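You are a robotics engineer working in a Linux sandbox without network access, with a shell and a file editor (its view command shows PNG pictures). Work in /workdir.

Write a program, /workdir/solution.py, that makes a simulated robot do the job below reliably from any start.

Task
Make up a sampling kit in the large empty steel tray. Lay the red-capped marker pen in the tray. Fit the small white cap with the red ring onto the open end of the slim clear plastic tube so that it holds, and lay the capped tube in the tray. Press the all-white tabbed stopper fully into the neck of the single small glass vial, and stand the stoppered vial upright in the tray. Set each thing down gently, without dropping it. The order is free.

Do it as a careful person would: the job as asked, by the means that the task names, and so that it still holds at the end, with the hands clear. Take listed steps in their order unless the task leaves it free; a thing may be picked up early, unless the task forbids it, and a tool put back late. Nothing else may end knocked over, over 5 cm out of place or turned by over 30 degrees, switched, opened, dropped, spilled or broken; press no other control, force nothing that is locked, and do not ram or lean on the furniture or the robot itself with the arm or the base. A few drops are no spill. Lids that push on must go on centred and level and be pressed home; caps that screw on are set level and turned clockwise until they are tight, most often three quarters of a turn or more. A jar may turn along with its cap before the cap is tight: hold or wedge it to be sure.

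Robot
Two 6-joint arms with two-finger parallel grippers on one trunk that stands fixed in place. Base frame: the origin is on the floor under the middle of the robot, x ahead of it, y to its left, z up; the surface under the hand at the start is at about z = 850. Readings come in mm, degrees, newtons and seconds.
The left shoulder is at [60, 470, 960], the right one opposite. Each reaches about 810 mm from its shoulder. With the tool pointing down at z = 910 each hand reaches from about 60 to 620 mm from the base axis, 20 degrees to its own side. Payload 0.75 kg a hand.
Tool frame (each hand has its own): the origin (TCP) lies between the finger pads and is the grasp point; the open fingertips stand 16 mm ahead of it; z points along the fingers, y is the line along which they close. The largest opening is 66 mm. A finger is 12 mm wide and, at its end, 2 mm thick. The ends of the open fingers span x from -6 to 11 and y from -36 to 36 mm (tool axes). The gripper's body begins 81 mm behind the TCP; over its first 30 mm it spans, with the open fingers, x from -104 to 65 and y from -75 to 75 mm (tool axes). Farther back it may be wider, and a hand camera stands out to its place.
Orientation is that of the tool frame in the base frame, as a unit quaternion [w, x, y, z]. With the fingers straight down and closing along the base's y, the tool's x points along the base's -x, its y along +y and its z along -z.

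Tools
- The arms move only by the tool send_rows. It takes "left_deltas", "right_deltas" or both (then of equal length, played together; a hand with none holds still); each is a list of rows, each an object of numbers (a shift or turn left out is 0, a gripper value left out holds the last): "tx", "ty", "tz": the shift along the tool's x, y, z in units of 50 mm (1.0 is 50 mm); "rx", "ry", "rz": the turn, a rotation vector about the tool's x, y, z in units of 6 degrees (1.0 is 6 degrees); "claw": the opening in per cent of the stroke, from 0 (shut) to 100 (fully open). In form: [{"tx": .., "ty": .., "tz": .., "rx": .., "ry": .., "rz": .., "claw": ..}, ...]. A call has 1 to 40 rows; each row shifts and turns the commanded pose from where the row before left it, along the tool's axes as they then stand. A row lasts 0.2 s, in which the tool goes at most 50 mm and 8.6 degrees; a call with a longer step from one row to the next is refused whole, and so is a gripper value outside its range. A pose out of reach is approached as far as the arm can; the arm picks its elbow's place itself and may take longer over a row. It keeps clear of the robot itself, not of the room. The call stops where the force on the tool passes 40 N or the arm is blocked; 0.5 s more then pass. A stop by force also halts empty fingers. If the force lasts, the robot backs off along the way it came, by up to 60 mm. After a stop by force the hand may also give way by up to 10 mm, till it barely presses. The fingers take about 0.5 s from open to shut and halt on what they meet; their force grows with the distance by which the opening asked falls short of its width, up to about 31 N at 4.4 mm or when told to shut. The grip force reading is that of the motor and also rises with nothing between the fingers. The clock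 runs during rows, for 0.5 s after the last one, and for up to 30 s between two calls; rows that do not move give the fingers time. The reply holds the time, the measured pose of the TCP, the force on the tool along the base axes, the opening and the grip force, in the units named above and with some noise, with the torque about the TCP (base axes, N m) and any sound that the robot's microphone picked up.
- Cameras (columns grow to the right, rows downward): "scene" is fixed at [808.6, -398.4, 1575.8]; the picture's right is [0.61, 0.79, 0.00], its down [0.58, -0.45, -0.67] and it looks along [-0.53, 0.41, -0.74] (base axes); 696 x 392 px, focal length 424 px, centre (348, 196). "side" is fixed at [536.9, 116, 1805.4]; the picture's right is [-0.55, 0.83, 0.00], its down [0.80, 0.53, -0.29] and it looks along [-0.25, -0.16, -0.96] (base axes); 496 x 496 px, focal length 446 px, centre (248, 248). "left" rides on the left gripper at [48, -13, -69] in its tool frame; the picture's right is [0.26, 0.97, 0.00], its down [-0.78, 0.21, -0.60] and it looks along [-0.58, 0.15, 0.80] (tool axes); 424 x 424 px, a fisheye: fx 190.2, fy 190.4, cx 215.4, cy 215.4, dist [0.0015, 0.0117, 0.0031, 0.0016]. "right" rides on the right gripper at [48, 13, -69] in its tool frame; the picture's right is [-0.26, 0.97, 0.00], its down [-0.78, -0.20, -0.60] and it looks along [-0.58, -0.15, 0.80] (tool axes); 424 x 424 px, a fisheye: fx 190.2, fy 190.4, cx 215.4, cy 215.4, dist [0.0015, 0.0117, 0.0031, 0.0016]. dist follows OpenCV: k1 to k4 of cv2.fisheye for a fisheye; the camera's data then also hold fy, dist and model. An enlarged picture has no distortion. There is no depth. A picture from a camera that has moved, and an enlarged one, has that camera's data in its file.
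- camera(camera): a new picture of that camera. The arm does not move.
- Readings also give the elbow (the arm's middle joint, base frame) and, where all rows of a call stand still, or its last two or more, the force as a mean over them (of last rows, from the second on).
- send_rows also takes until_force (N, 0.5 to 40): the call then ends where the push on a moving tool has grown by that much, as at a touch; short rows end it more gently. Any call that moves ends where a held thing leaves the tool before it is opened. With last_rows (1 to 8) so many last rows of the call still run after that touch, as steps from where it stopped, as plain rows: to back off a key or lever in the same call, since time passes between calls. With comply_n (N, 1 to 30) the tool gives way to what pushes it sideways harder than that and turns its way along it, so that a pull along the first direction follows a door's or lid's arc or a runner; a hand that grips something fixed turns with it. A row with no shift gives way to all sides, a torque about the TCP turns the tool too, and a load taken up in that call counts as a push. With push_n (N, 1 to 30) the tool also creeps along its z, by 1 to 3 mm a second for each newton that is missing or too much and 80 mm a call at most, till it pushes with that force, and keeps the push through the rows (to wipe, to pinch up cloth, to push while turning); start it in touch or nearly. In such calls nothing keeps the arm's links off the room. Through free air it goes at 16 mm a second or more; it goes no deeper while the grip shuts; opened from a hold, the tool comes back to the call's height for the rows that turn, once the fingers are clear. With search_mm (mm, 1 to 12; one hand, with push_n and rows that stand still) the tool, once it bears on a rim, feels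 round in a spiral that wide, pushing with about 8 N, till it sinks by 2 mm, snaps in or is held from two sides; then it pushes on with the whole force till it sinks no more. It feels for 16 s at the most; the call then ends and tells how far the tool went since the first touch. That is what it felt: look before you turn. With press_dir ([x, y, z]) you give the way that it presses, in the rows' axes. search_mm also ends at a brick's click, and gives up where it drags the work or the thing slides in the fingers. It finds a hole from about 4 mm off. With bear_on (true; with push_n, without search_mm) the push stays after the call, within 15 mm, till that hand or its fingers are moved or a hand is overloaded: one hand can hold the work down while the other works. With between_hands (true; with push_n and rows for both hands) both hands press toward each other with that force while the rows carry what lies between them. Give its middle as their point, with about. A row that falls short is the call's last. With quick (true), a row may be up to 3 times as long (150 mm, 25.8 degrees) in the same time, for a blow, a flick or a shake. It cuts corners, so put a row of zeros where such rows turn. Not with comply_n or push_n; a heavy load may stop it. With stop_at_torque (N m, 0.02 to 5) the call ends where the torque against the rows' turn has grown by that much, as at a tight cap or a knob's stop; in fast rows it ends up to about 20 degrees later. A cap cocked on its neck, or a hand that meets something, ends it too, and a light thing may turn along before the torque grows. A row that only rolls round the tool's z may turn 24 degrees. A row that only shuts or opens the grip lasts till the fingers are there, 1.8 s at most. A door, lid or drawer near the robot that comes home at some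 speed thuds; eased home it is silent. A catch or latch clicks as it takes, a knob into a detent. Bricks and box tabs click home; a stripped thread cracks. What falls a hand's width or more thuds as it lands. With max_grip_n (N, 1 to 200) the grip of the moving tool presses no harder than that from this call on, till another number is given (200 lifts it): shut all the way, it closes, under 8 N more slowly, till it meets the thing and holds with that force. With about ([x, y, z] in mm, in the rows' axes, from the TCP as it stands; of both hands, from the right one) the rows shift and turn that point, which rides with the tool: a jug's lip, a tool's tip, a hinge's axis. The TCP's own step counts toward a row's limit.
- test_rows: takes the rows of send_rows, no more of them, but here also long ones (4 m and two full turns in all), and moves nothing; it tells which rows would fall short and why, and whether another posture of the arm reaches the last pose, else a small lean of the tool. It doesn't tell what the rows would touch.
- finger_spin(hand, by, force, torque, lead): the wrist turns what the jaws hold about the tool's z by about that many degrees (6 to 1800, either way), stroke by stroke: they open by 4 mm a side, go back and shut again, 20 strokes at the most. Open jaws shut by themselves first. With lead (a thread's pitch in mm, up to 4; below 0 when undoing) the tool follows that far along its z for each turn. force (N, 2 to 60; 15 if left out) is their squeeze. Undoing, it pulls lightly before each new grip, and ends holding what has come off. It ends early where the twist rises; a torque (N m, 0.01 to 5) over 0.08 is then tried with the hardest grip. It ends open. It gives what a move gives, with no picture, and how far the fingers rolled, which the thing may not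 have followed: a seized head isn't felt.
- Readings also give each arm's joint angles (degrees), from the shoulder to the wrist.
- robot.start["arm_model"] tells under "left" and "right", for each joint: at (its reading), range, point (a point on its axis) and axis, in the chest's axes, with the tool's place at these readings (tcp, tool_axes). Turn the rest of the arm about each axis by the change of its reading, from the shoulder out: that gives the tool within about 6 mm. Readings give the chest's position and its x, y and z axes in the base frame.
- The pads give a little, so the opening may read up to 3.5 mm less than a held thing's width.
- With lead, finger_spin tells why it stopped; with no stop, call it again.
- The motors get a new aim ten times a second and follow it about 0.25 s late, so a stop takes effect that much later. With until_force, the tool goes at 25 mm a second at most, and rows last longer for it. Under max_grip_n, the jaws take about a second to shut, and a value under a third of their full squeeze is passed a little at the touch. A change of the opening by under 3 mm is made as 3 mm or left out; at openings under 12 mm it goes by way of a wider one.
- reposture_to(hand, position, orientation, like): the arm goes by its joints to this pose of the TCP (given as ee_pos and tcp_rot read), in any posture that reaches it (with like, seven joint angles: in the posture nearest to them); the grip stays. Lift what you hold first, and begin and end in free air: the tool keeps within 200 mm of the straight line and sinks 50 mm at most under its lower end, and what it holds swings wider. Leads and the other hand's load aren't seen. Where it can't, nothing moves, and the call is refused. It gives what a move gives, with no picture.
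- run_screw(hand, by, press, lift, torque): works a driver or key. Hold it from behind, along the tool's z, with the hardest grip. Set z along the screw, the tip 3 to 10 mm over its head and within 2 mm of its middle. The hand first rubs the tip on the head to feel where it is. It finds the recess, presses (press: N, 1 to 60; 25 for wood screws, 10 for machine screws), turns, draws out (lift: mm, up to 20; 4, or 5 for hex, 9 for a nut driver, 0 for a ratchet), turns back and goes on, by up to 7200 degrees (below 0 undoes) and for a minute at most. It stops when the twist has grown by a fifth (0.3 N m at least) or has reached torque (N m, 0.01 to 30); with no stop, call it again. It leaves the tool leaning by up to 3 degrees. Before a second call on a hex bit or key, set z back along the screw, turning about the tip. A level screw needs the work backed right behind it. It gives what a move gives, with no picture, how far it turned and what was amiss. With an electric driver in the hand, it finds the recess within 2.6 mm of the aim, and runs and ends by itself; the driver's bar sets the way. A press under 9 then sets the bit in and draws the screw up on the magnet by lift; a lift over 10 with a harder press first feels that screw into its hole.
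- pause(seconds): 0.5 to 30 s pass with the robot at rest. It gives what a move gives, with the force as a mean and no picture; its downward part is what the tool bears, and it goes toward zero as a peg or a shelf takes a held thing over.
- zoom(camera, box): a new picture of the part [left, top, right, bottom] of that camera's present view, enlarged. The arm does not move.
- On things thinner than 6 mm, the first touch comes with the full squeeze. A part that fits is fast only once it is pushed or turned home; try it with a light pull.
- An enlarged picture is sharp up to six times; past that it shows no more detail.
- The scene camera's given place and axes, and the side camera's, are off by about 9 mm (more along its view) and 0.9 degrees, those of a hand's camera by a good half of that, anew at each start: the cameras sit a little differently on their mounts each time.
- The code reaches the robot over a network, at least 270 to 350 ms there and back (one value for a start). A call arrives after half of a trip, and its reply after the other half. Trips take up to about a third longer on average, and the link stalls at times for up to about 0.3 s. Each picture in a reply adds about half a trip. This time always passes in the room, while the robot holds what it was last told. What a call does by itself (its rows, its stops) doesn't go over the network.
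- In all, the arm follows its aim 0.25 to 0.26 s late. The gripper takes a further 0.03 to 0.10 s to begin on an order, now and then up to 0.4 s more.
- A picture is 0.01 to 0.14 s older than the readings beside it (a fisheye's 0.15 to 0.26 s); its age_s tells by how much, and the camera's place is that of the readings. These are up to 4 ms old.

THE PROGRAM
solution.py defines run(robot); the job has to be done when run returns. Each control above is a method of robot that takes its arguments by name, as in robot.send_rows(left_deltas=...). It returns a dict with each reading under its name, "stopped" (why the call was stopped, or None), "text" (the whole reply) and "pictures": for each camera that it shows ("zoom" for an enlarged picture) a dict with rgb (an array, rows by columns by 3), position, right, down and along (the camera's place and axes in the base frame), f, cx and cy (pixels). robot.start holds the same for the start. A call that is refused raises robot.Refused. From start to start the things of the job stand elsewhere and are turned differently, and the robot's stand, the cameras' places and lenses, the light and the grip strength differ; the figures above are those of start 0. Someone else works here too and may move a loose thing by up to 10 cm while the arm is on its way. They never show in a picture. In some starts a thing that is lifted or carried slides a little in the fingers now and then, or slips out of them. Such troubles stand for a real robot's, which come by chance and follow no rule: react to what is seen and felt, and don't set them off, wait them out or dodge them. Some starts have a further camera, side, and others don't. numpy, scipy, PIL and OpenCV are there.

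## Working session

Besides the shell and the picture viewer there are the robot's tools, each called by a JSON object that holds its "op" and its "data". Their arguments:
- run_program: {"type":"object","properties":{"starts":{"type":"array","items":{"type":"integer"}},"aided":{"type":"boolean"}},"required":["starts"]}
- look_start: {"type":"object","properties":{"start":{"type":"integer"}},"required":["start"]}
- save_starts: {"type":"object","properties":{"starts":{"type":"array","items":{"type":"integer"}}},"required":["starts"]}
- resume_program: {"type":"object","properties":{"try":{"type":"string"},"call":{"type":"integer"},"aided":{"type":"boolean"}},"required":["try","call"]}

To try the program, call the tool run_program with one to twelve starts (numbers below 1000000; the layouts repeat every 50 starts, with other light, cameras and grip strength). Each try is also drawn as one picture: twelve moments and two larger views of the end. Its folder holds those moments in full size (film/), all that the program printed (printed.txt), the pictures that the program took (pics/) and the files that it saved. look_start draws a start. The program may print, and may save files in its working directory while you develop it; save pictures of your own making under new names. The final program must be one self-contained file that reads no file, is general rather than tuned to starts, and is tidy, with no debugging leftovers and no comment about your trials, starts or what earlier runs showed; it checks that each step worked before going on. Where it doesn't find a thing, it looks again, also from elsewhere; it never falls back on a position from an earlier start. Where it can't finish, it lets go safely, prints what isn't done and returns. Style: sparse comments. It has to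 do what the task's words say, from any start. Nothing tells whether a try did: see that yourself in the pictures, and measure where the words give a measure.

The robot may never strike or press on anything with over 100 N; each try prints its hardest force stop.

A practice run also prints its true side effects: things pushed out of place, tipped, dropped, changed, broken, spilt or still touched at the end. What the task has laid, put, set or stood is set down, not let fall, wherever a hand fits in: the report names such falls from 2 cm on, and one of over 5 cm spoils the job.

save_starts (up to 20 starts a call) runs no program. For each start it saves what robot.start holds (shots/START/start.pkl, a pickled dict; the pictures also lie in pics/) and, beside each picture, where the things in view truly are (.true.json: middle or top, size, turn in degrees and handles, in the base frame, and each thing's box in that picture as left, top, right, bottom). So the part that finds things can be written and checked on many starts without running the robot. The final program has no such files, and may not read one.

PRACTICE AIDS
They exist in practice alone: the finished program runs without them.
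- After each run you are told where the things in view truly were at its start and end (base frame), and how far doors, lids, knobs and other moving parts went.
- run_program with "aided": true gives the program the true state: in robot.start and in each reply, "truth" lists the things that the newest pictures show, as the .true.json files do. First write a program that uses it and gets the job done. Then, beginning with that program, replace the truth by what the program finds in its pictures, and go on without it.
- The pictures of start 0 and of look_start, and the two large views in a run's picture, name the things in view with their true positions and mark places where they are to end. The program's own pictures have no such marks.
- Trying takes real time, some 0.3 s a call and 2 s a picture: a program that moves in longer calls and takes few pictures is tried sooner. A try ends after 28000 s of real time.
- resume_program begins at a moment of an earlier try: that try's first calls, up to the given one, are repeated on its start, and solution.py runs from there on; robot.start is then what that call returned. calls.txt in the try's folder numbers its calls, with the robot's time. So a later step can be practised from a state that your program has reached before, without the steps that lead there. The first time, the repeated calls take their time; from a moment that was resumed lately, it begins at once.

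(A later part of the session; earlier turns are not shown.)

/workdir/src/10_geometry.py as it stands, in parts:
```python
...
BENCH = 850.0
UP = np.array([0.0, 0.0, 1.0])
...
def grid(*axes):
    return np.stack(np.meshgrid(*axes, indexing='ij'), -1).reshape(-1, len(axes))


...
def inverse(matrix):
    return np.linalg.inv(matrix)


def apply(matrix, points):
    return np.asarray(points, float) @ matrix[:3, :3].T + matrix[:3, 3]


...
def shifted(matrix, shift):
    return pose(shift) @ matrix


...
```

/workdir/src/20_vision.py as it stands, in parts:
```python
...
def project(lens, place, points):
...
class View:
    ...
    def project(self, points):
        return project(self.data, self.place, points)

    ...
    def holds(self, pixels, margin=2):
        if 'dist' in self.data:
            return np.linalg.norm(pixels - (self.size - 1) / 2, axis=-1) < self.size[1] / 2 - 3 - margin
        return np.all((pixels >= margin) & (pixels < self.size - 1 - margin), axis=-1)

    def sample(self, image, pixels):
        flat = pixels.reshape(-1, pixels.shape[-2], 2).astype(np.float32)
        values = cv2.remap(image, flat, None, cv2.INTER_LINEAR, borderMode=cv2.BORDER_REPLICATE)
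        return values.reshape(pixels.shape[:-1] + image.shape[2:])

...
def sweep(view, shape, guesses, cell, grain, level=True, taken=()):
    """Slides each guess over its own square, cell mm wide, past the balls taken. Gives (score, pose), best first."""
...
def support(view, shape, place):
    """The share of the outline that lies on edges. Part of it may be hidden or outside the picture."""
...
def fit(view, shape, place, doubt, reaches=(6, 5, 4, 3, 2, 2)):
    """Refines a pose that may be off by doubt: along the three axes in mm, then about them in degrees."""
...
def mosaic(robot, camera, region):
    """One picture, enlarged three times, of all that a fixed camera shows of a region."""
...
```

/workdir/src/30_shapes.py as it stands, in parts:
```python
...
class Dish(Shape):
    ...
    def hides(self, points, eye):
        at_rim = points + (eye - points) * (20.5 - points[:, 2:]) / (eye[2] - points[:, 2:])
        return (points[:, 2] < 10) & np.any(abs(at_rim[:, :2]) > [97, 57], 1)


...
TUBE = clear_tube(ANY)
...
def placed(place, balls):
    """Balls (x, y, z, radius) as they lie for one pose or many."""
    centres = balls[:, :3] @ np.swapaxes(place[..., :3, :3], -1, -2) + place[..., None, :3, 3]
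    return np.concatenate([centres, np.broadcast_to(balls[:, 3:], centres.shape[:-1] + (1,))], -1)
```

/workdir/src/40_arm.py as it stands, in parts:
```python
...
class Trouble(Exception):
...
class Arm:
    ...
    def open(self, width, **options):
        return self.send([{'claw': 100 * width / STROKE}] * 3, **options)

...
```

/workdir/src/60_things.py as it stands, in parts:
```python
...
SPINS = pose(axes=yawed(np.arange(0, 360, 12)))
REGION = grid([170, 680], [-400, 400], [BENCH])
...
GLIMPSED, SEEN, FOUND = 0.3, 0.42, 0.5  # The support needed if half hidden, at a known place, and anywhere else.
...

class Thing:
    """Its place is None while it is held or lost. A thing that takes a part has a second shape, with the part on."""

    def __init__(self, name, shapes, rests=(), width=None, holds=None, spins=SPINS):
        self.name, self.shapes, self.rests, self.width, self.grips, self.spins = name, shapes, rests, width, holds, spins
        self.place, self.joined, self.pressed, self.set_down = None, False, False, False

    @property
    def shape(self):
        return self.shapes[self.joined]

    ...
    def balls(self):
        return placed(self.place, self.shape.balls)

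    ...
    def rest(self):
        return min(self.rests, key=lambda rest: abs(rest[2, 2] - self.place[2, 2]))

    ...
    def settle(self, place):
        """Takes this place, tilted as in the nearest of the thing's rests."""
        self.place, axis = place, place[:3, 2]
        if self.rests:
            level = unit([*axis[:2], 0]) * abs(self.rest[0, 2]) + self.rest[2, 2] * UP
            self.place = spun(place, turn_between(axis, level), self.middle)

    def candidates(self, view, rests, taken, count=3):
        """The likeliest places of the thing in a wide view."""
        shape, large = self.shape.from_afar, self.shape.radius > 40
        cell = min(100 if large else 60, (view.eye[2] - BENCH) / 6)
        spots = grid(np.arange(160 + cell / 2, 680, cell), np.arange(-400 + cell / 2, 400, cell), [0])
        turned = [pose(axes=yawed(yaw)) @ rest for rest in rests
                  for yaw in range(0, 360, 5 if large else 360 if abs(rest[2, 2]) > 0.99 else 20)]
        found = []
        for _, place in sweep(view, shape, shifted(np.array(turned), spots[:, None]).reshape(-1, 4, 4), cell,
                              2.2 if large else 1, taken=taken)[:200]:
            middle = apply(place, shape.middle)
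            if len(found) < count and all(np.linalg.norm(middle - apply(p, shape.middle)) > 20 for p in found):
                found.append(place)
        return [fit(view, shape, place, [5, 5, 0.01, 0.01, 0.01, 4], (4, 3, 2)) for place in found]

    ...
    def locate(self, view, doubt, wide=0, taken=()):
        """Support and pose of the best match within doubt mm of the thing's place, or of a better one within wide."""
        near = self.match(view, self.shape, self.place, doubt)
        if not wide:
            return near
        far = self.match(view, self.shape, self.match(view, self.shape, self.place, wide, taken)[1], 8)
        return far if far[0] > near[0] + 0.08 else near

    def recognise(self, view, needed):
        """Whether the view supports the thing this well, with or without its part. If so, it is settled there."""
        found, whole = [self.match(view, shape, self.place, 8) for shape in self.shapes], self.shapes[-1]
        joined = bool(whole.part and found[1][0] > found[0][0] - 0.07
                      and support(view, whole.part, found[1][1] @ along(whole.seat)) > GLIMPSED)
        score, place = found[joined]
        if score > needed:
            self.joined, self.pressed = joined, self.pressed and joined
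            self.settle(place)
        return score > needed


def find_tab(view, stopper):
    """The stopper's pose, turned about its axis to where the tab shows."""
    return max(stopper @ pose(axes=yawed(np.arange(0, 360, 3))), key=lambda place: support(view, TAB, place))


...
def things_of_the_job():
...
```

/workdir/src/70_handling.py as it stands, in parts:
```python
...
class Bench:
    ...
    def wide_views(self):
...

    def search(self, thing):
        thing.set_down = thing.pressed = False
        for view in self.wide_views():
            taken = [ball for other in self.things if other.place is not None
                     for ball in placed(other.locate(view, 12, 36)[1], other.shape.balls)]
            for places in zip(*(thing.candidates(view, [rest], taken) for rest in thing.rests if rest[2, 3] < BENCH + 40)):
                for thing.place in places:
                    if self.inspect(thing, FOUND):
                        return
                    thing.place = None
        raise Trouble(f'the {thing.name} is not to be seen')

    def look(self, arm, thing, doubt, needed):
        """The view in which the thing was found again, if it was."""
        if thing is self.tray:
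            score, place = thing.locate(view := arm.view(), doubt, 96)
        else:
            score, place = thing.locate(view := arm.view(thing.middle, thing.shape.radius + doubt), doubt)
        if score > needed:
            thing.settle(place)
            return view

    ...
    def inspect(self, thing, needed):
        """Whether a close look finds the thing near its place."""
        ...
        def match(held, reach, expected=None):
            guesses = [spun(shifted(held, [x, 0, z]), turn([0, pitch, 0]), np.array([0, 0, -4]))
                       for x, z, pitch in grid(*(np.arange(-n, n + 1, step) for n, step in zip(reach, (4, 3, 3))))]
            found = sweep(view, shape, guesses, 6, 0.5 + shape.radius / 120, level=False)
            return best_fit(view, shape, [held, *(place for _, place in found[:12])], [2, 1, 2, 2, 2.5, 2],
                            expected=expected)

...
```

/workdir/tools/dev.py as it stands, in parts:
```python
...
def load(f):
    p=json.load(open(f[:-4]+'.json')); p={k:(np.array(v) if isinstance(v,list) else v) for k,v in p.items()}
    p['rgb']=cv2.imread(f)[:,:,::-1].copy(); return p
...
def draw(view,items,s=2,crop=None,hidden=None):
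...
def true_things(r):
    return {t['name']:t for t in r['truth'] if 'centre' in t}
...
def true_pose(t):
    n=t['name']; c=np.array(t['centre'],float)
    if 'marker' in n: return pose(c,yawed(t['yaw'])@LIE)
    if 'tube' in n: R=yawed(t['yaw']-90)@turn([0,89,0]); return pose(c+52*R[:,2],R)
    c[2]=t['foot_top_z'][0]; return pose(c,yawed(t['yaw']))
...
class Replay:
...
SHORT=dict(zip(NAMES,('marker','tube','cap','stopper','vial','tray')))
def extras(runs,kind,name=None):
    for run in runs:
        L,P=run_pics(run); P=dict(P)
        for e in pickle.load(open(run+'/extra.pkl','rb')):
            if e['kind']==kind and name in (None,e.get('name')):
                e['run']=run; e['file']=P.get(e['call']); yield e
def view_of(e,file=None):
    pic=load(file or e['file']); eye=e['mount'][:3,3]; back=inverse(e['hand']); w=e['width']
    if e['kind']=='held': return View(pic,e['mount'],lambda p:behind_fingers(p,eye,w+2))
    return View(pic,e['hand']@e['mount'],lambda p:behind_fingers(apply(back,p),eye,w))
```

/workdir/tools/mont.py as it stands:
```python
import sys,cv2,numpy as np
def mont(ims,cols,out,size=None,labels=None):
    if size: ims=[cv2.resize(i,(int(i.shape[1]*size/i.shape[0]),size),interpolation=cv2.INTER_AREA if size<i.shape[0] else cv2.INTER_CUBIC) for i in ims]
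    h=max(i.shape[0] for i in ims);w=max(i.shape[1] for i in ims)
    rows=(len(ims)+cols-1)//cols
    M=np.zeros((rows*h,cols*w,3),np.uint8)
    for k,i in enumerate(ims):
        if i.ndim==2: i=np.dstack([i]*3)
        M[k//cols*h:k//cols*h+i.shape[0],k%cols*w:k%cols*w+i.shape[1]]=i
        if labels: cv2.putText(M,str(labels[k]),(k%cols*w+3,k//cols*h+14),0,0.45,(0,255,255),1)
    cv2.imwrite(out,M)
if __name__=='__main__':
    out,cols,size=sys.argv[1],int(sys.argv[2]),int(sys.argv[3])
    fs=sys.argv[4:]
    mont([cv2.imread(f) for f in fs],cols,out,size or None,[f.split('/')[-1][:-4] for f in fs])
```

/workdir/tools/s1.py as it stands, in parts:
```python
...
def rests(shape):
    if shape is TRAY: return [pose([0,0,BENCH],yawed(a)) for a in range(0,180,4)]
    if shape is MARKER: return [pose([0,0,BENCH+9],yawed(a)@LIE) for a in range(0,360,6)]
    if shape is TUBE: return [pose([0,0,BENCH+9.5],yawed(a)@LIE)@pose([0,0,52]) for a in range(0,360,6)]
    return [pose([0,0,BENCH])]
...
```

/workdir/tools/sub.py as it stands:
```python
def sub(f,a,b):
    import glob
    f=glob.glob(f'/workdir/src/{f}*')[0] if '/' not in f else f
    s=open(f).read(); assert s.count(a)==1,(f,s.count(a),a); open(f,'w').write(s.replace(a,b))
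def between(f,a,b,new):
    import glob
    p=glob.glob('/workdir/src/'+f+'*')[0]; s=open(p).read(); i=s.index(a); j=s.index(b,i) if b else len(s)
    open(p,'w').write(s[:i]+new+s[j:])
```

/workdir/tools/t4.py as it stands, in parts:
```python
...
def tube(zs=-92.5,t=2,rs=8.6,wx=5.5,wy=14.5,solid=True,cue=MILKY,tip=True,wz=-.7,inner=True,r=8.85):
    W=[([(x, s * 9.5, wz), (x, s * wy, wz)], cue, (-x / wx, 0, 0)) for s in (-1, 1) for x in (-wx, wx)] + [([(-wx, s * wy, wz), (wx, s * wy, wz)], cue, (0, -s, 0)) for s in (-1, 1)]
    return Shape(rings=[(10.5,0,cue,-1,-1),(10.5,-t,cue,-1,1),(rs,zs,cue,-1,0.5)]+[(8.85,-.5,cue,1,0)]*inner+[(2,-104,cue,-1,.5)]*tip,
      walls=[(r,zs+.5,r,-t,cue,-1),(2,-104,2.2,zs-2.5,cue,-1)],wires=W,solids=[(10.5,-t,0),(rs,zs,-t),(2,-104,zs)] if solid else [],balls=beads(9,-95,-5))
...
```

View /workdir/v/a.png

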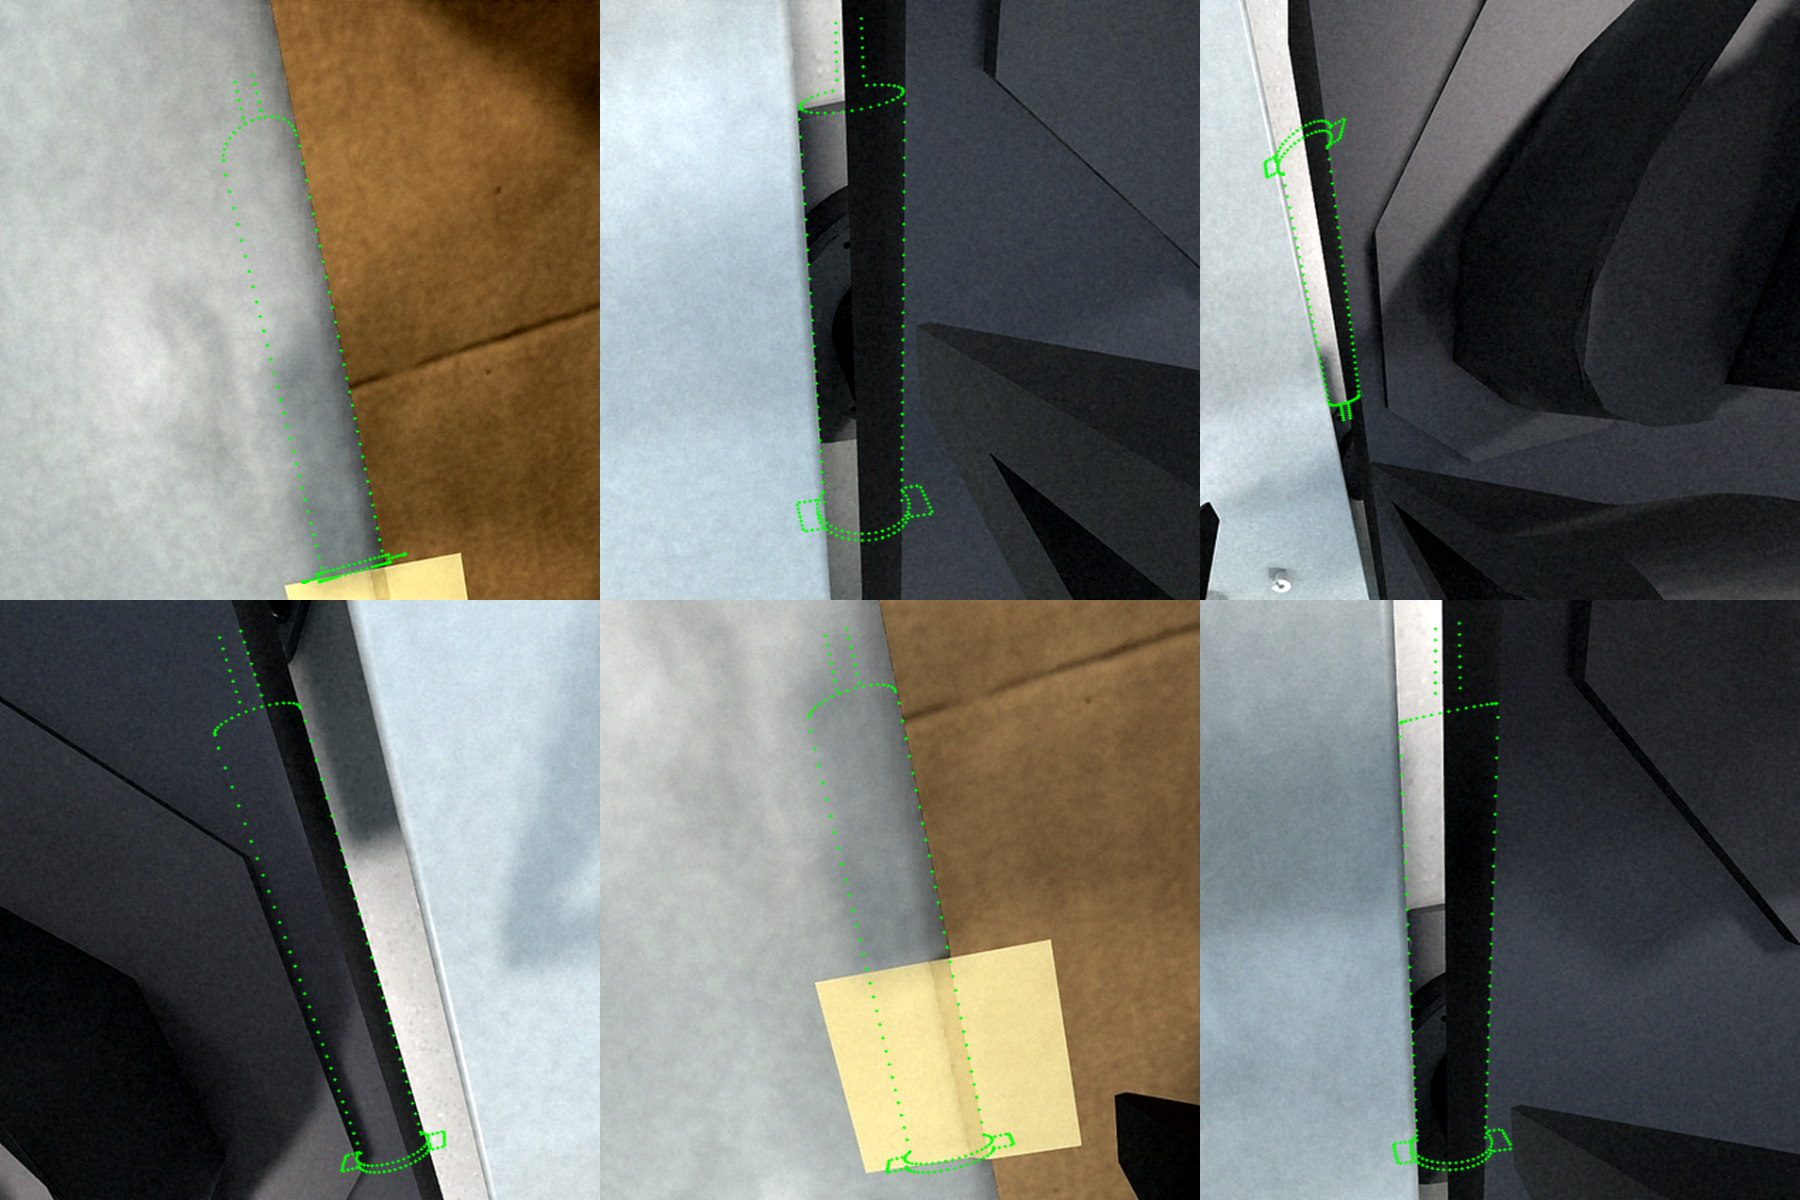

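```bash
cd /workdir/tools; cat > t29.py <<'E'
from dev import *
from multiprocessing import Pool
M={'marker':0,'tube':-52,'cap':14,'stopper':10,'vial':22.4}
def feats(e):
    v=view_of(e); S=globals()[e['shape']]; p=e['place']
    t=e['truth']; d=np.linalg.norm(apply(p,[0,0,M[e['name']]])-t['centre']) if t else 999
    B=placed(p,S.balls); a=np.radians(np.arange(0,360,20)); 
    P=(B[:,None,:3]*[1,1,0]+BENCH*UP+(B[:,None,3:]+8)*np.stack([np.cos(a),np.sin(a),0*a],1)).reshape(-1,3)
    P=P[(np.linalg.norm(P[:,None,:2]-B[:,:2],axis=-1)-B[:,3]).min(1)>7]
    back=inverse(p); P=P[~S.hides(apply(back,P),apply(back,v.eye),2)&~v.hides(P)]
    px=v.project(P); px=px[v.holds(px)]
    c=v.sample(v.planes,px[None])[0] if len(px)>3 else np.zeros((4,3))
    lo,mid,hi=np.percentile(c,[10,50,90],axis=0)
    return dict(run=e['run'][8:],call=e['call'],name=e['name'],shape=e['shape'],true=d<16,score=e['score'],afar=support(v,S.from_afar,p),spread=hi-lo,mid=mid,xy=p[:2,3],n=len(px),intray=bool(t) and t['centre'][2]>{'marker':859,'tube':860,'cap':999,'stopper':999,'vial':873}[e['name']])
runs=[r for r in sorted(glob.glob('../runs/03[0135]_start*')) if os.path.exists(r+'/extra.pkl')]
E=[e for e in extras(runs,'look') if e['args'][0]=='rec']
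with Pool(4) as P: F=P.map(feats,E,20)
pickle.dump((E,F),open('/tmp/recs.pkl','wb'))
for n in M:
    for tr,it in ((1,0),(1,1),(0,None)):
        R=[f for f in F if f['name']==n and f['true']==tr and it in (None,f['intray']) and (tr or f['score']>0.3)]
        if R: print(n,'true' if tr else 'FALSE','tray' if it else '',len(R),*['%s %s'%(k,np.percentile([g(f) for f in R],[0,10,50,90,100]).round(2)) for k,g in (('score',lambda f:f['score']),('afar',lambda f:f['afar']),('spread',lambda f:f['spread'][0]),('light',lambda f:f['mid'][0]))])
for f in F:
    if not f['true'] and f['score']>0.42: print(f['run'],f['call'],f['shape'],'%.2f %.2f'%(f['score'],f['afar']),f['spread'],f['mid'],f['xy'].round())
E
nproc; python3 t29.py | cut -c1-220
```

```text
2
marker true  31 score [0.77 0.8  0.85 0.89 0.93] afar [0.77 0.8  0.85 0.89 0.93] spread [0.14 0.53 0.8  0.97 1.15] light [4.46 4.52 4.87 5.07 5.21]
marker true tray 34 score [0.62 0.68 0.76 0.81 0.87] afar [0.62 0.68 0.76 0.81 0.87] spread [0.25 0.26 0.36 0.63 0.98] light [4.78 4.9  5.08 5.28 5.36]
tube true  29 score [0.6  0.64 0.7  0.75 0.77] afar [0.52 0.54 0.66 0.72 0.77] spread [0.36 0.41 0.51 0.67 0.85] light [4.54 4.62 4.85 5.13 5.29]
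tube true tray 28 score [0.44 0.46 0.59 0.66 0.72] afar [0.41 0.45 0.59 0.66 0.72] spread [0.14 0.19 0.43 0.67 0.8 ] light [4.83 4.98 5.11 5.3  5.44]
tube FALSE  29 score [0.3  0.32 0.39 0.51 0.57] afar [0.09 0.12 0.22 0.32 0.39] spread [0.13 0.23 0.51 0.95 1.01] light [4.11 4.21 4.92 5.26 5.36]
cap true  37 score [0.39 0.65 0.75 0.78 0.8 ] afar [0.39 0.65 0.75 0.78 0.8 ] spread [0.14 0.23 0.36 0.51 0.77] light [4.47 4.55 4.69 5.01 5.2 ]
cap FALSE  2 score [0.42 0.43 0.46 0.49 0.5 ] afar [0.12 0.13 0.14 0.15 0.15] spread [0.11 0.11 0.15 0.18 0.19] light [4.63 4.63 4.65 4.67 4.68]
stopper true  37 score [0.63 0.67 0.74 0.79 0.82] afar [0.59 0.62 0.7  0.76 0.78] spread [0.08 0.17 0.22 0.79 0.99] light [4.59 4.69 4.87 5.02 5.1 ]
stopper FALSE  113 score [0.3  0.31 0.37 0.44 0.57] afar [0.14 0.22 0.27 0.34 0.49] spread [0.02 0.1  0.64 1.11 1.81] light [3.96 4.11 4.68 5.11 5.46]
vial true  49 score [0.61 0.64 0.79 0.83 0.86] afar [0.61 0.64 0.79 0.83 0.86] spread [0.07 0.12 0.18 0.26 0.34] light [4.7  4.79 4.93 5.05 5.12]
vial true tray 21 score [0.58 0.61 0.67 0.71 0.81] afar [0.56 0.58 0.66 0.71 0.79] spread [0.15 0.25 0.42 1.   1.46] light [4.81 4.85 5.05 5.36 5.45]
vial FALSE  9 score [0.31 0.31 0.37 0.41 0.41] afar [0.31 0.31 0.37 0.41 0.41] spread [0.18 0.41 1.03 1.27 1.34] light [4.04 4.23 4.87 5.02 5.06]
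031_start11 602 CAP 0.50 0.12 [0.19 0.03 0.05] [ 4.68 -0.02  0.67] [187. 321.]
033_start16 510 STOPPER 0.44 0.34 [0.94 0.01 0.12] [ 4.33 -0.01  0.57] [192. -95.]
033_start16 626 STOPPER 0.46 0.31 [1.4  0.04 0.18] [ 4.41 -0.02  0.65] [726.  87.]
033_start16 890 STOPPER 0.43 0.27 [1.03 0.02 0.13] [ 4.15 -0.01  0.55] [ 193. -132.]
033_start16 904 STOPPER 0.47 0.32 [1.12 0.03 0.14] [ 3.96 -0.01  0.55] [ 192. -262.]
033_start16 956 STOPPER 0.46 0.32 [1.2  0.39 0.45] [ 5.46 -0.01  0.77] [472. -53.]
033_start16 1087 STOPPER 0.50 0.31 [0.09 0.03 0.04] [ 4.77 -0.05  0.72] [830. 110.]
033_start16 1098 STOPPER 0.44 0.34 [0.41 0.12 0.16] [4.89 0.14 0.48] [ 663. -703.]
033_start16 1105 STOPPER 0.50 0.38 [1.32 0.45 0.52] [ 5.24 -0.01  0.75] [471. -53.]
033_start16 1198 STOPPER 0.57 0.42 [0.98 0.08 0.11] [4.91 0.12 0.44] [ 591. -401.]
033_start16 1288 STOPPER 0.44 0.33 [1.25 0.02 0.14] [ 4.05 -0.01  0.55] [ 192. -169.]
033_start16 1372 STOPPER 0.44 0.27 [1.66 0.01 0.24] [ 4.49 -0.02  0.64] [192. 172.]
033_start16 1405 STOPPER 0.49 0.31 [0.03 0.01 0.01] [5.3  0.01 0.71] [ 675. -290.]
033_start16 1651 STOPPER 0.43 0.26 [1.02 0.02 0.13] [ 4.26 -0.01  0.56] [ 193. -161.]
033_start16 1992 STOPPER 0.43 0.30 [1.04 0.02 0.13] [ 4.14 -0.01  0.56] [ 193. -247.]
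033_start16 2002 STOPPER 0.42 0.29 [1.16 0.02 0.15] [ 4.27 -0.01  0.56] [ 193. -149.]
033_start16 2117 STOPPER 0.55 0.41 [1.71 0.02 0.24] [ 4.35 -0.01  0.6 ] [204. -59.]
033_start16 2215 STOPPER 0.43 0.31 [1.09 0.02 0.13] [ 4.22 -0.01  0.58] [ 193. -118.]
033_start16 2229 STOPPER 0.43 0.32 [0.93 0.02 0.12] [ 3.97 -0.01  0.55] [ 192. -176.]
033_start16 2262 STOPPER 0.51 0.49 [0.97 0.29 0.31] [4.87 0.01 0.67] [ 502. -227.]
033_start17 79 TUBE 0.46 0.16 [0.13 0.05 0.03] [ 4.17 -0.05  0.63] [ 180. -262.]
033_start17 99 TUBE 0.42 0.23 [0.13 0.02 0.03] [ 4.11 -0.05  0.62] [ 176. -276.]
035_start24 85 TUBE 0.49 0.10 [0.93 0.02 0.11] [ 4.86 -0.05  0.74] [ 190. -342.]
035_start24 89 TUBE 0.50 0.20 [0.97 0.03 0.12] [ 4.53 -0.02  0.65] [ 187. -539.]
035_start24 198 TUBE 0.50 0.12 [0.9  0.02 0.14] [ 4.67 -0.05  0.7 ] [ 190. -335.]
035_start24 308 TUBE 0.52 0.09 [0.9  0.03 0.13] [ 4.65 -0.05  0.7 ] [ 189. -332.]
035_start24 393 TUBE 0.48 0.29 [0.97 0.02 0.15] [ 4.66 -0.05  0.69] [ 183. -346.]
035_start24 508 TUBE 0.57 0.32 [0.83 0.03 0.11] [ 4.56 -0.05  0.66] [ 182. -377.]
035_start24 583 TUBE 0.52 0.30 [0.95 0.04 0.1 ] [ 4.49 -0.03  0.67] [ 181. -415.]
035_start24 662 TUBE 0.50 0.36 [0.89 0.03 0.1 ] [ 4.22 -0.02  0.64] [ 181. -477.]
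035_start24 735 TUBE 0.46 0.30 [0.82 0.03 0.11] [ 4.63 -0.02  0.68] [ 190. -464.]
```

```bash
cd /workdir/tools; cat > t30.py <<'E'
from dev import *
run='../runs/035_start24'
r=Replay(run); v=View(mosaic(r,'scene',REGION)); print(list(pickle.load(open(run+'/log.pkl','rb'))[0][2]['pics']))
T=true_things(r.L[0][2]); th=things_of_the_job(); tube=th[5]
C=tube.candidates(v,tube.rests,(),6)
p=true_pose(T['plastic reservoir tube']); 
print([(c[:2,3].round(),round(support(v,TUBE.from_afar,c),2)) for c in C],p[:2,3]); q=tube.match(v,TUBE.from_afar,p,24); print(q[0],q[1][:2,3])
cv2.imwrite('../v/a.png',draw(v,[(TUBE,c) for c in C[:3]],s=1.2))
E
python3 t30.py
```

```text
['scene', 'right', 'left', 'side']
[(array([482., -26.]), 0.41), (array([527., 222.]), 0.4), (array([568., -19.]), 0.38), (array([ 566., -348.]), 0.3), (array([ 584., -203.]), 0.3), (array([469., 101.]), 0.33)] [246.02  22.91]Traceback (most recent call last):
  File "/workdir/tools/t30.py", line 7, in <module>
    print([(c[:2,3].round(),round(support(v,TUBE.from_afar,c),2)) for c in C],p[:2,3]); q=tube.match(v,TUBE.from_afar,p,24); print(q[0],q[1][:2,3])
                                                                                          ~~~~~~~~~~^^^^^^^^^^^^^^^^^^^^^^^
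  File "/workdir/src/60_things.py", line 77, in match
    expected, slack = (place, 0.1) if doubt < 6 else (self.grounded(place), 2)
                                                      ~~~~~~~~~~~~~^^^^^^^
  File "/workdir/src/60_things.py", line 50, in grounded
    return shifted(place, apply(self.rest - place, self.shape.middle) * UP) if self.rests else place
                                ^^^^^^^^^
  File "/workdir/src/60_things.py", line 46, in rest
    return min(self.rests, key=lambda rest: abs(rest[2, 2] - self.place[2, 2]))
  File "/workdir/src/60_things.py", line 46, in <lambda>
    return min(self.rests, key=lambda rest: abs(rest[2, 2] - self.place[2, 2]))
                                                             ~~~~~~~~~~^^^^^^
TypeError: 'NoneType' object is not subscriptable
```

View /workdir/v/a.png

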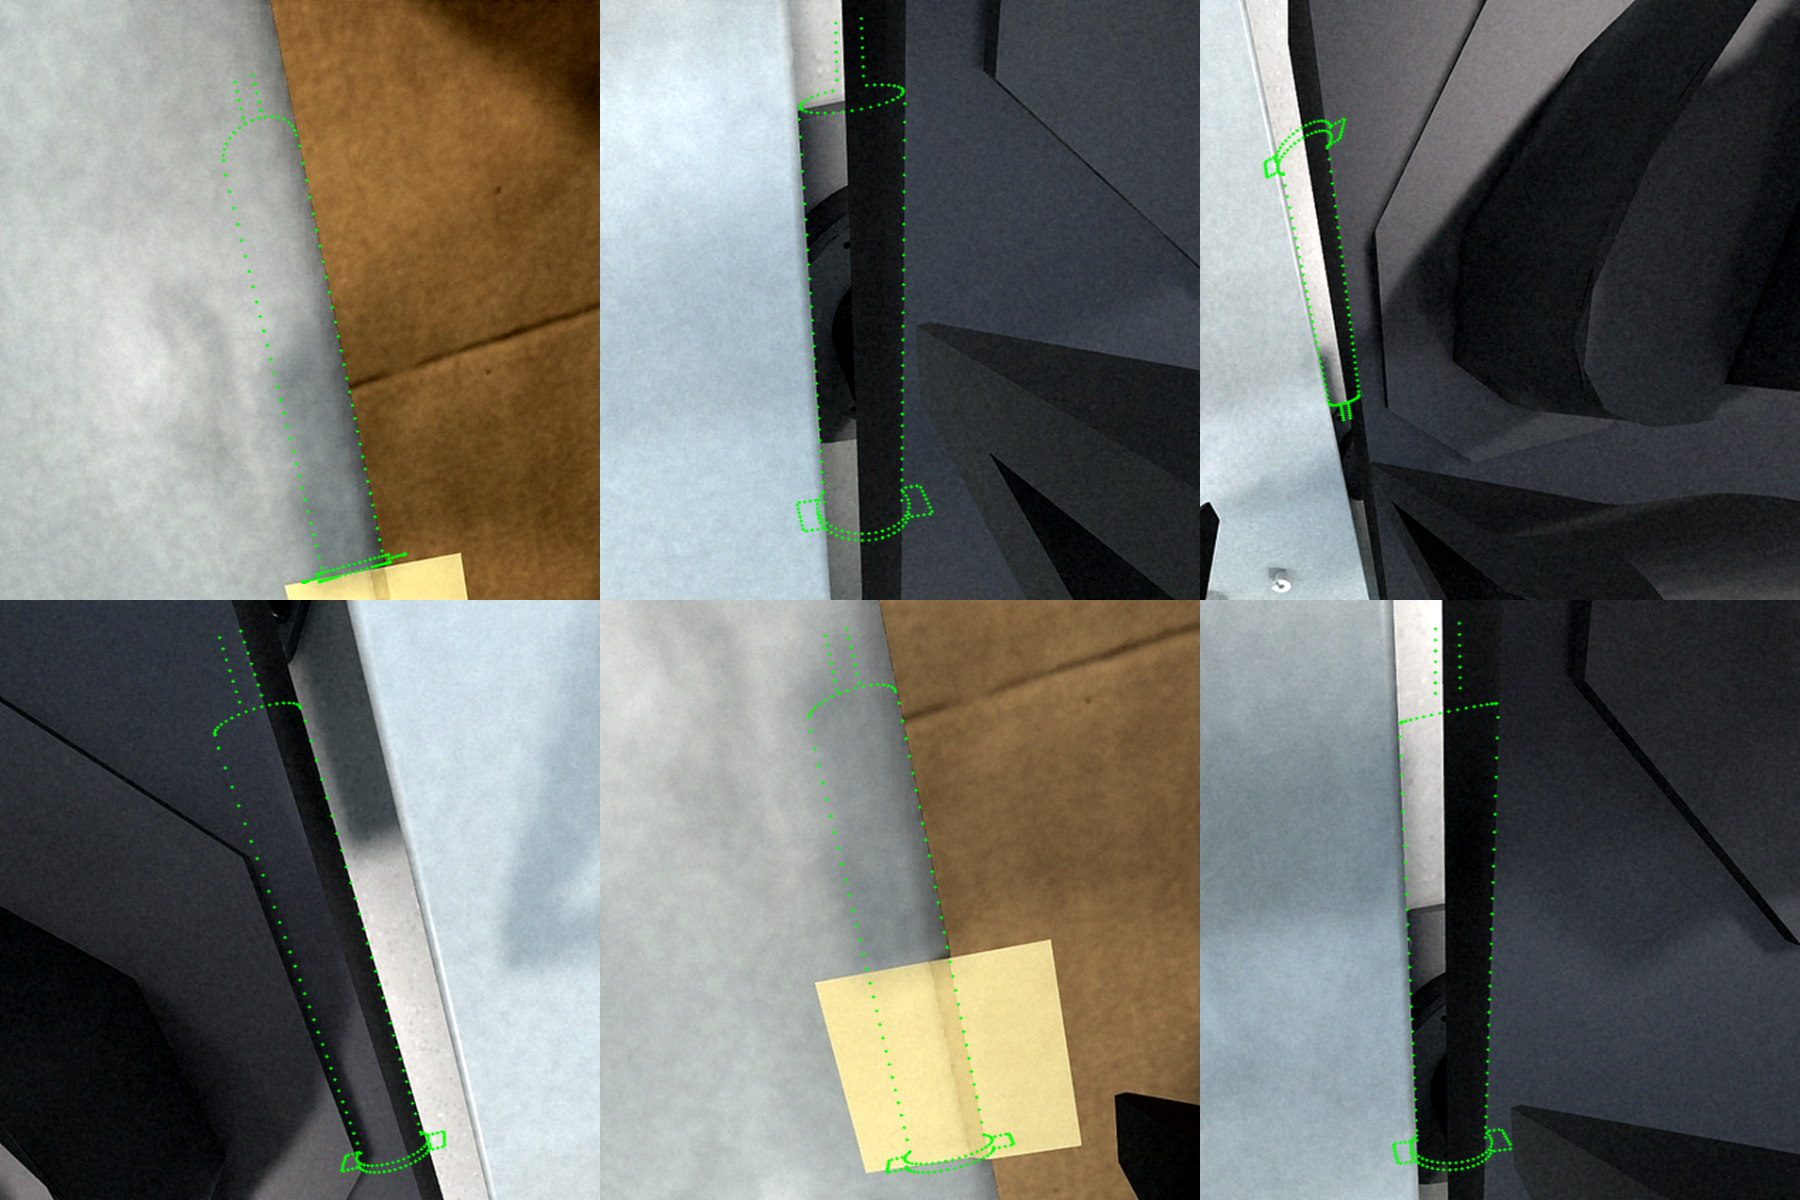

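```bash
cd /workdir/tools; cat > t30.py <<'E'
from dev import *
run='../runs/'+sys.argv[1]
r=Replay(run); v=View(mosaic(r,'scene',REGION))
T=true_things(r.L[0][2]); th=things_of_the_job(); tube=th[5]
for t in th: t.place=true_pose(T[[n for n in SHORT if SHORT[n]==t.name][0]])
taken=[b for o in th[:5] for b in placed(o.locate(v,12,36)[1],o.shape.balls)]
C=tube.candidates(v,tube.rests,taken,6); p=tube.place
print([(c[:2,3].round(),round(support(v,TUBE.from_afar,c),2)) for c in C],p[:2,3]); q=tube.match(v,TUBE.from_afar,p,24); print(q[0],q[1][:2,3])
cv2.imwrite('../v/a.png',draw(v,[(TUBE,c) for c in C[:3]],s=1.2))
E
python3 t30.py 035_start24
```

```text
[(array([ 566., -348.]), 0.3), (array([ 221., -363.]), 0.45), (array([481., -33.]), 0.3), (array([ 221., -485.]), 0.41), (array([240.,  26.]), 0.27), (array([212., 400.]), 0.4)] [246.02  22.91]
0.3608125607872002 [242.35  32.86]
```

View /workdir/v/a.png

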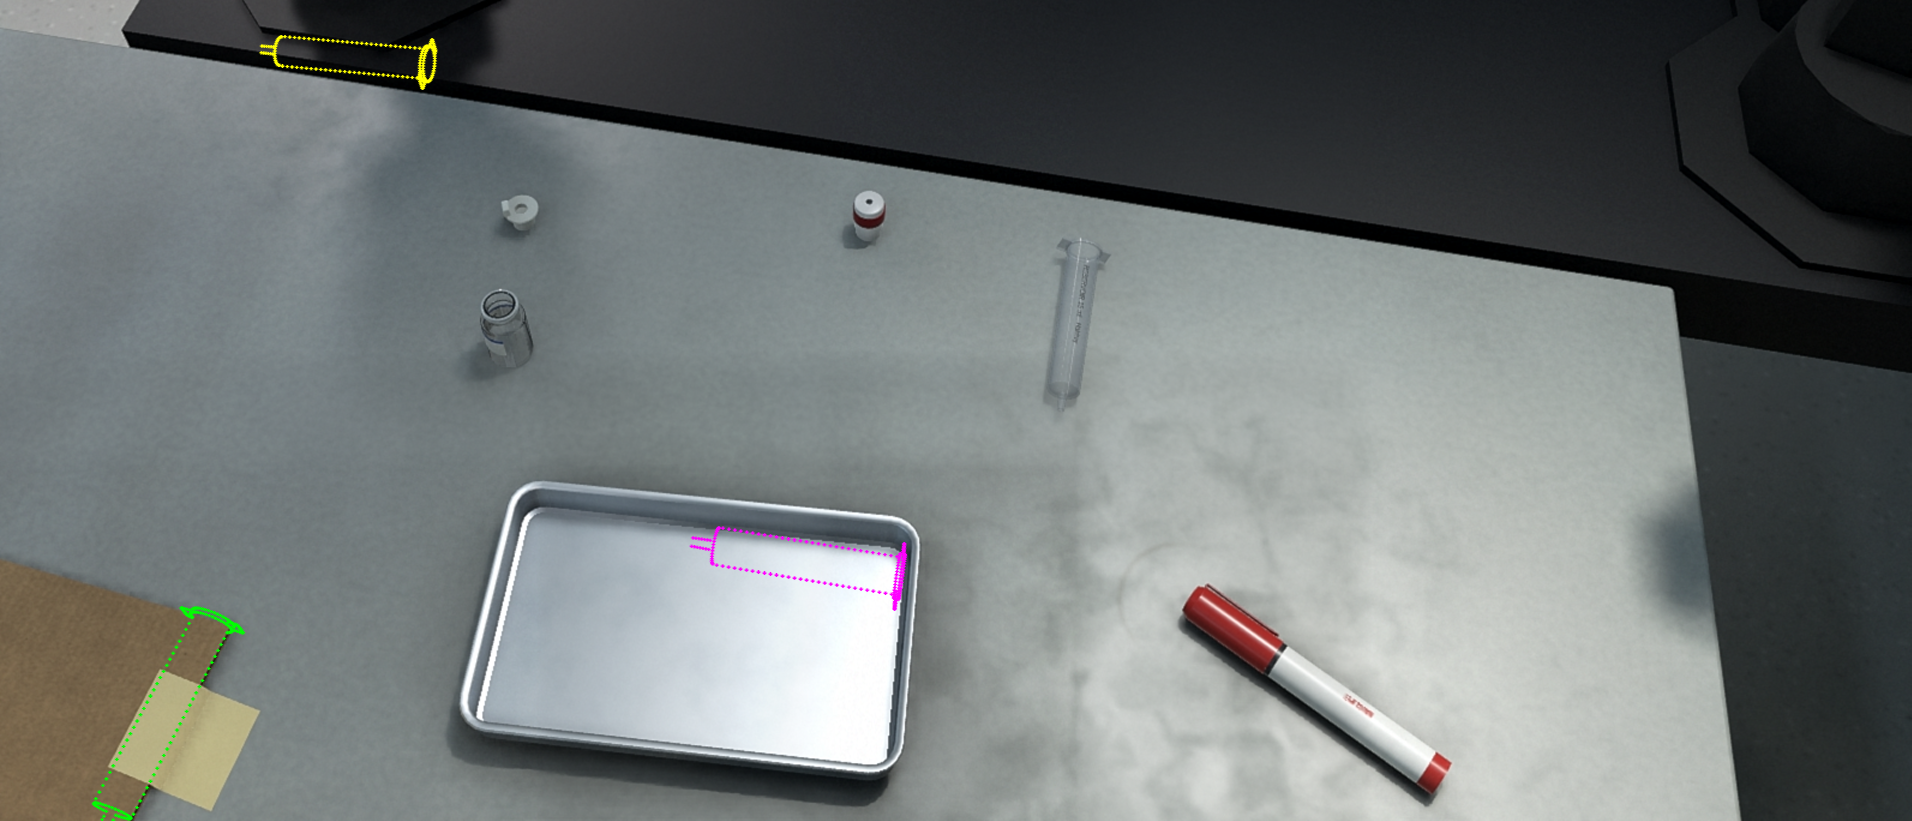

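```bash
cd /workdir/tools; cat > t31.py <<'E'
from dev import *
from multiprocessing import Pool
def one(run):
    r=Replay(run); v=View(mosaic(r,'scene',REGION))
    T=true_things(r.L[0][2]); th=things_of_the_job()
    try:
        for t in th: t.place=true_pose(T[[n for n in SHORT if SHORT[n]==t.name][0]])
    except KeyError: return []
    spots=v.project(grid(range(260,560,20),range(-300,300,20),[BENCH])); spots=spots[v.holds(spots)]
    ground=np.median(v.sample(v.planes,spots[None])[0],0); out=[]; taken=[]
    for k,t in enumerate(th):
        if k>=3:
            row=[]
            for c in t.candidates(v,t.rests[:1],taken,10):
                true=np.linalg.norm(apply(c,t.shape.middle)-t.middle)<35
                B=placed(c,t.shape.balls); P=(B[:,None,:3]*[1,1,0]+BENCH*UP+(B[:,None,3:]+6)*SPINS[::3,:3,0]).reshape(-1,3)
                d=abs(v.sample(v.planes,v.project(P)[None])[0]-ground)
                row.append((true,np.percentile(d,75,axis=0)))
            out.append((run[8:],t.name,row))
        taken+=list(placed(t.locate(v,12,36)[1],t.shape.balls))
    return out
runs={r.split('_')[-1]:r for r in sorted(glob.glob('../runs/03[0135]_start*')) if os.path.exists(r+'/log.pkl')}
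with Pool(2) as P: R=[x for o in P.map(one,list(runs.values()),1) for x in o]
pickle.dump(R,open('/tmp/cands.pkl','wb'))
for n in ('vial','stopper','tube'):
    Q=[r for r in R if r[1]==n]
    print(n,'true max',np.max([d for _,_,row in Q for t,d in row if t],0))
    for lim in ([9,9,9],[0.8,0.08,9],[0.6,0.06,9]):
        print(lim,[([t for t,d in row if (d<lim).all()]+[1]).index(1) if any(t for t,d in row) else -1 for _,_,row in Q])
E
timeout 570 python3 t31.py
```

```text
vial true max [0.43 0.02 0.04]
[9, 9, 9] [0, 0, 0, 0, 0, 0, 0, 0, 3, 0, 0, 0, 0, 0, 0, -1, 0, 0, 0, 0, 0, 0, 0]
[0.8, 0.08, 9] [0, 0, 0, 0, 0, 0, 0, 0, 3, 0, 0, 0, 0, 0, 0, -1, 0, 0, 0, 0, 0, 0, 0]
[0.6, 0.06, 9] [0, 0, 0, 0, 0, 0, 0, 0, 3, 0, 0, 0, 0, 0, 0, -1, 0, 0, 0, 0, 0, 0, 0]
stopper true max [0.55 0.03 0.09]
[9, 9, 9] [0, 0, 0, 0, 0, 0, 0, 0, -1, 0, 0, 0, 0, 0, 0, -1, 0, 0, 0, -1, 0, 0, 0]
[0.8, 0.08, 9] [0, 0, 0, 0, 0, 0, 0, 0, -1, 0, 0, 0, 0, 0, 0, -1, 0, 0, 0, -1, 0, 0, 0]
[0.6, 0.06, 9] [0, 0, 0, 0, 0, 0, 0, 0, -1, 0, 0, 0, 0, 0, 0, -1, 0, 0, 0, -1, 0, 0, 0]
tube true max [0.7  0.02 0.1 ]
[9, 9, 9] [1, 2, 0, 1, 0, 0, 0, 1, -1, 0, 3, 0, -1, 0, 2, 1, 0, 0, 0, 4, 0, 0, 0]
[0.8, 0.08, 9] [0, 0, 0, 1, 0, 0, 0, 0, -1, 0, 0, 0, -1, 0, 0, 0, 0, 0, 0, 1, 0, 0, 0]
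[0.6, 0.06, 9] [0, 0, 0, 1, 0, 0, 0, 0, -1, 0, 0, 0, -1, 0, 0, 0, 0, 0, 0, 1, 0, 0, 0]
```

```bash
cd /workdir; python3 - <<'E'
import sys; sys.path.insert(0,'tools')
from sub import sub, between
sub('60','''class Thing:
''','''def ground_colours(view, points):
    pixels = view.project(points * [1, 1, 0] + BENCH * UP)
    return view.sample(view.planes, pixels[None])[0][view.holds(pixels)]


class Thing:
''')
between('60',"        found = []\n        for _, place in sweep(view, shape, shifted(np.array(turned)","        return [fit(view, shape, place, [5, 5",'''        bench = np.median(ground_colours(view, grid(range(260, 560, 20), range(-300, 300, 20), [0])), 0)
        around = (shape.balls[0, 3] + 6) * SPINS[::3, :3, 0]

        def merit(item):
            colours = ground_colours(view, (placed(item[1], shape.balls)[:, None, :3] + around).reshape(-1, 3))
            odd = np.any(abs(colours - bench)[:, :2] > [0.8, 0.08], 1)
            return item[0] * (0.6 if 4 * odd.sum() > len(odd) else 1)

        guesses, found = shifted(np.array(turned), spots[:, None]).reshape(-1, 4, 4), []
        swept = sweep(view, shape, guesses, cell, 2.2 if large else 1, taken=taken)[:200]
        for _, place in sorted(swept, key=merit, reverse=True):
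            middle = apply(place, shape.middle)
            if len(found) < count and all(np.linalg.norm(middle - apply(p, shape.middle)) > 20 for p in found):
                found.append(place)
''')
sub('60','"""The likeliest places of the thing in a wide view."""','"""The likeliest places of the thing in a wide view. Those on ground unlike the bench count for less."""')
between('60',"        score, place = found[joined]","def find_tab",'''        place = found[joined][1]
        if support(view, self.shapes[joined].from_afar, place) < needed:
            return False
        self.joined, self.pressed = joined, self.pressed and joined
        self.settle(place)
        return True


''')
between('70',"    def search(self, thing):","    def look(self",'''    def leads(self, thing):
        """Places where the thing may be, from one view after another."""
        rests = [rest for rest in thing.rests if rest[2, 3] < BENCH + 40]
        for view in self.wide_views():
            taken = [ball for other in self.things if other.place is not None
                     for ball in placed(other.locate(view, 12, 36)[1], other.shape.balls)]
            for places in zip(*(thing.candidates(view, [rest], taken) for rest in rests)):
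                yield from places

    def search(self, thing):
        thing.set_down = thing.pressed = False
        for needed in (FOUND, SEEN):
            for thing.place in self.leads(thing):
                if self.inspect(thing, needed):
                    return
                thing.place = None
        raise Trouble(f'the {thing.name} is not to be seen')

''')
E
sed -n '/^class Thing/,/^def find_tab/p' src/60_things.py | sed -n '38,62p'; grep -v -E "\(48\)|\(rec|tray \(96" runs/035_start26/diag.txt | grep -B12 -A14 STOP | cut -c1-170
```

```text
    def candidates(self, view, rests, taken, count=3):
        """The likeliest places of the thing in a wide view. Those on ground unlike the bench count for less."""
        shape, large = self.shape.from_afar, self.shape.radius > 40
        cell = min(100 if large else 60, (view.eye[2] - BENCH) / 6)
        spots = grid(np.arange(160 + cell / 2, 680, cell), np.arange(-400 + cell / 2, 400, cell), [0])
        turned = [pose(axes=yawed(yaw)) @ rest for rest in rests
                  for yaw in range(0, 360, 5 if large else 360 if abs(rest[2, 2]) > 0.99 else 20)]
        bench = np.median(ground_colours(view, grid(range(260, 560, 20), range(-300, 300, 20), [0])), 0)
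        around = (shape.balls[0, 3] + 6) * SPINS[::3, :3, 0]

        def merit(item):
            colours = ground_colours(view, (placed(item[1], shape.balls)[:, None, :3] + around).reshape(-1, 3))
            odd = np.any(abs(colours - bench)[:, :2] > [0.8, 0.08], 1)
            return item[0] * (0.6 if 4 * odd.sum() > len(odd) else 1)

        guesses, found = shifted(np.array(turned), spots[:, None]).reshape(-1, 4, 4), []
        swept = sweep(view, shape, guesses, cell, 2.2 if large else 1, taken=taken)[:200]
        for _, place in sorted(swept, key=merit, reverse=True):
            middle = apply(place, shape.middle)
            if len(found) < count and all(np.linalg.norm(middle - apply(p, shape.middle)) > 20 for p in found):
                found.append(place)
        return [fit(view, shape, place, [5, 5, 0.01, 0.01, 0.01, 4], (4, 3, 2)) for place in found]

    def match(self, view, shape, place, doubt, taken=()):
#142 t416 look l tube (5) 0.81 moved [ 0.4  0.3 -0. ] err [-4.7 -0.7  1. ] tilt 88.9/89
#146 t423 held l tube w16.8 far0.88 0.88 moved [ 0.9  0.1 -0.1] [-0.2 -0.3  0.1] err [-4.4 -0.5 -0.4] tilt 88.6/89  
#146 t423 plan tube 1.0 left False -> [297. -73. 931.] tilt 75 True
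#146 t423 meeting left [297.52 -59.81 954.  ] tilt 75 cam down [-46.  55.  63. -79.  74. 116.] [ 59.  35.  61.   3.  83. -38.]
#150 t437 held l tube w16.8 far0.76 0.76 moved [-0.1 -0.1 -0.5] [ 0.2 -0.7  0.1] err [-5.5 -0.3 -0.3] tilt 0.7/0  
#175 t484 sink l 5 left 11.4 n 23 miss [-0.11  0.28] max 1.1 push 5.5 [-5.4  3.4 11. ]
#180 t496 held r cap w16.2 far0.70 0.70 moved [ 0.2  0.  -0.5] [ 0.1 -0.2  0. ] err [-4.6 -0.7 -0.9] tilt 1.0/1  kept
#181 t496 look r mouth (10) 0.57 moved [-0.2 -1.1  0.3] err [-5.9 -2.  -0.1] tilt 1.2/1
#183 t501 held r cap w16.2 far0.71 0.71 moved [ 0.2  0.1 -0.5] [-0.  -0.2  0. ] err [-4.3 -0.8 -0.5] tilt 1.2/1  kept
#184 t501 look r mouth (4) 0.64 moved [-0.1  0.2  0. ] err [-5.  -1.8 -0.1] tilt 1.2/1
#199 t532 sink r 6 left -0.3 n 15 miss [ 0.12 -0.22] max 0.7 push 0.0 [-1.2 -1.9  3.9]
#209 t550 SOUND snap
#218 t567 STOP stopped in row 4 (right hand): the force on the tool passed its limit at 40 N (the readings are from after the stop); the commanded pose is now the measure
#218 t567 TROUBLE the right arm pushed too hard
#221 t572 SOUND pop
#222 t577 plan tube 2.1 left False -> [320. 219. 854.] tilt 15 True
#226 t588 held l tube w16.8 far0.87 0.87 moved [ 0.4 -0.   0.7] [-0.5 -0.4 -0.2] err [-6.1 -0.9  0.4] tilt 88.6/90  
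#239 t614 sink l 5 left 13.0 n 12 miss [-0.51 -0.16] max 0.8 push 5.9 [-2.3  3.5 12.4]
#242 t618 look l tube (12) 0.82 moved [ 0.2 -0.5 -0.7] err [-5.9 -0.8  1.1] tilt 88.9/89
#242 t618 plan cap 0.3 right False -> [ 332. -325.  866.] tilt 1 True
#246 t628 held r cap w16.2 far0.62 0.62 moved [-0.1 -0.  -0.1] [ 0.3 -1.2  0. ] err [-2.8 -1.3 -1.1] tilt 1.2/2  
#260 t656 sink r 5 left 10.3 n 13 miss [-0.7 -0.6] max 0.9 push 5.3 [-3.8 -2.1 12.4]
#263 t660 look r cap (12) 0.71 moved [-0.5  0.   0.8] err [-3.9 -1.1 -0.7] tilt 0.4/0
#292 t725 plan tube 1.3 left [320. 219. 857.] tilt 14 -> [ 300. -131.  931.] tilt 75 True
#292 t725 plan cap 0.0 right [ 333. -324.  866.] tilt 0 -> [ 301. -113.  963.] tilt 0 True
#292 t725 plan tube 3.1 left [315. 241. 856.] tilt 1 -> [340.  28. 855.] tilt 1 False
#292 t725 plan cap 1.3 right [ 333. -324.  866.] tilt 0 -> [291. -38. 866.] tilt 0 False
```

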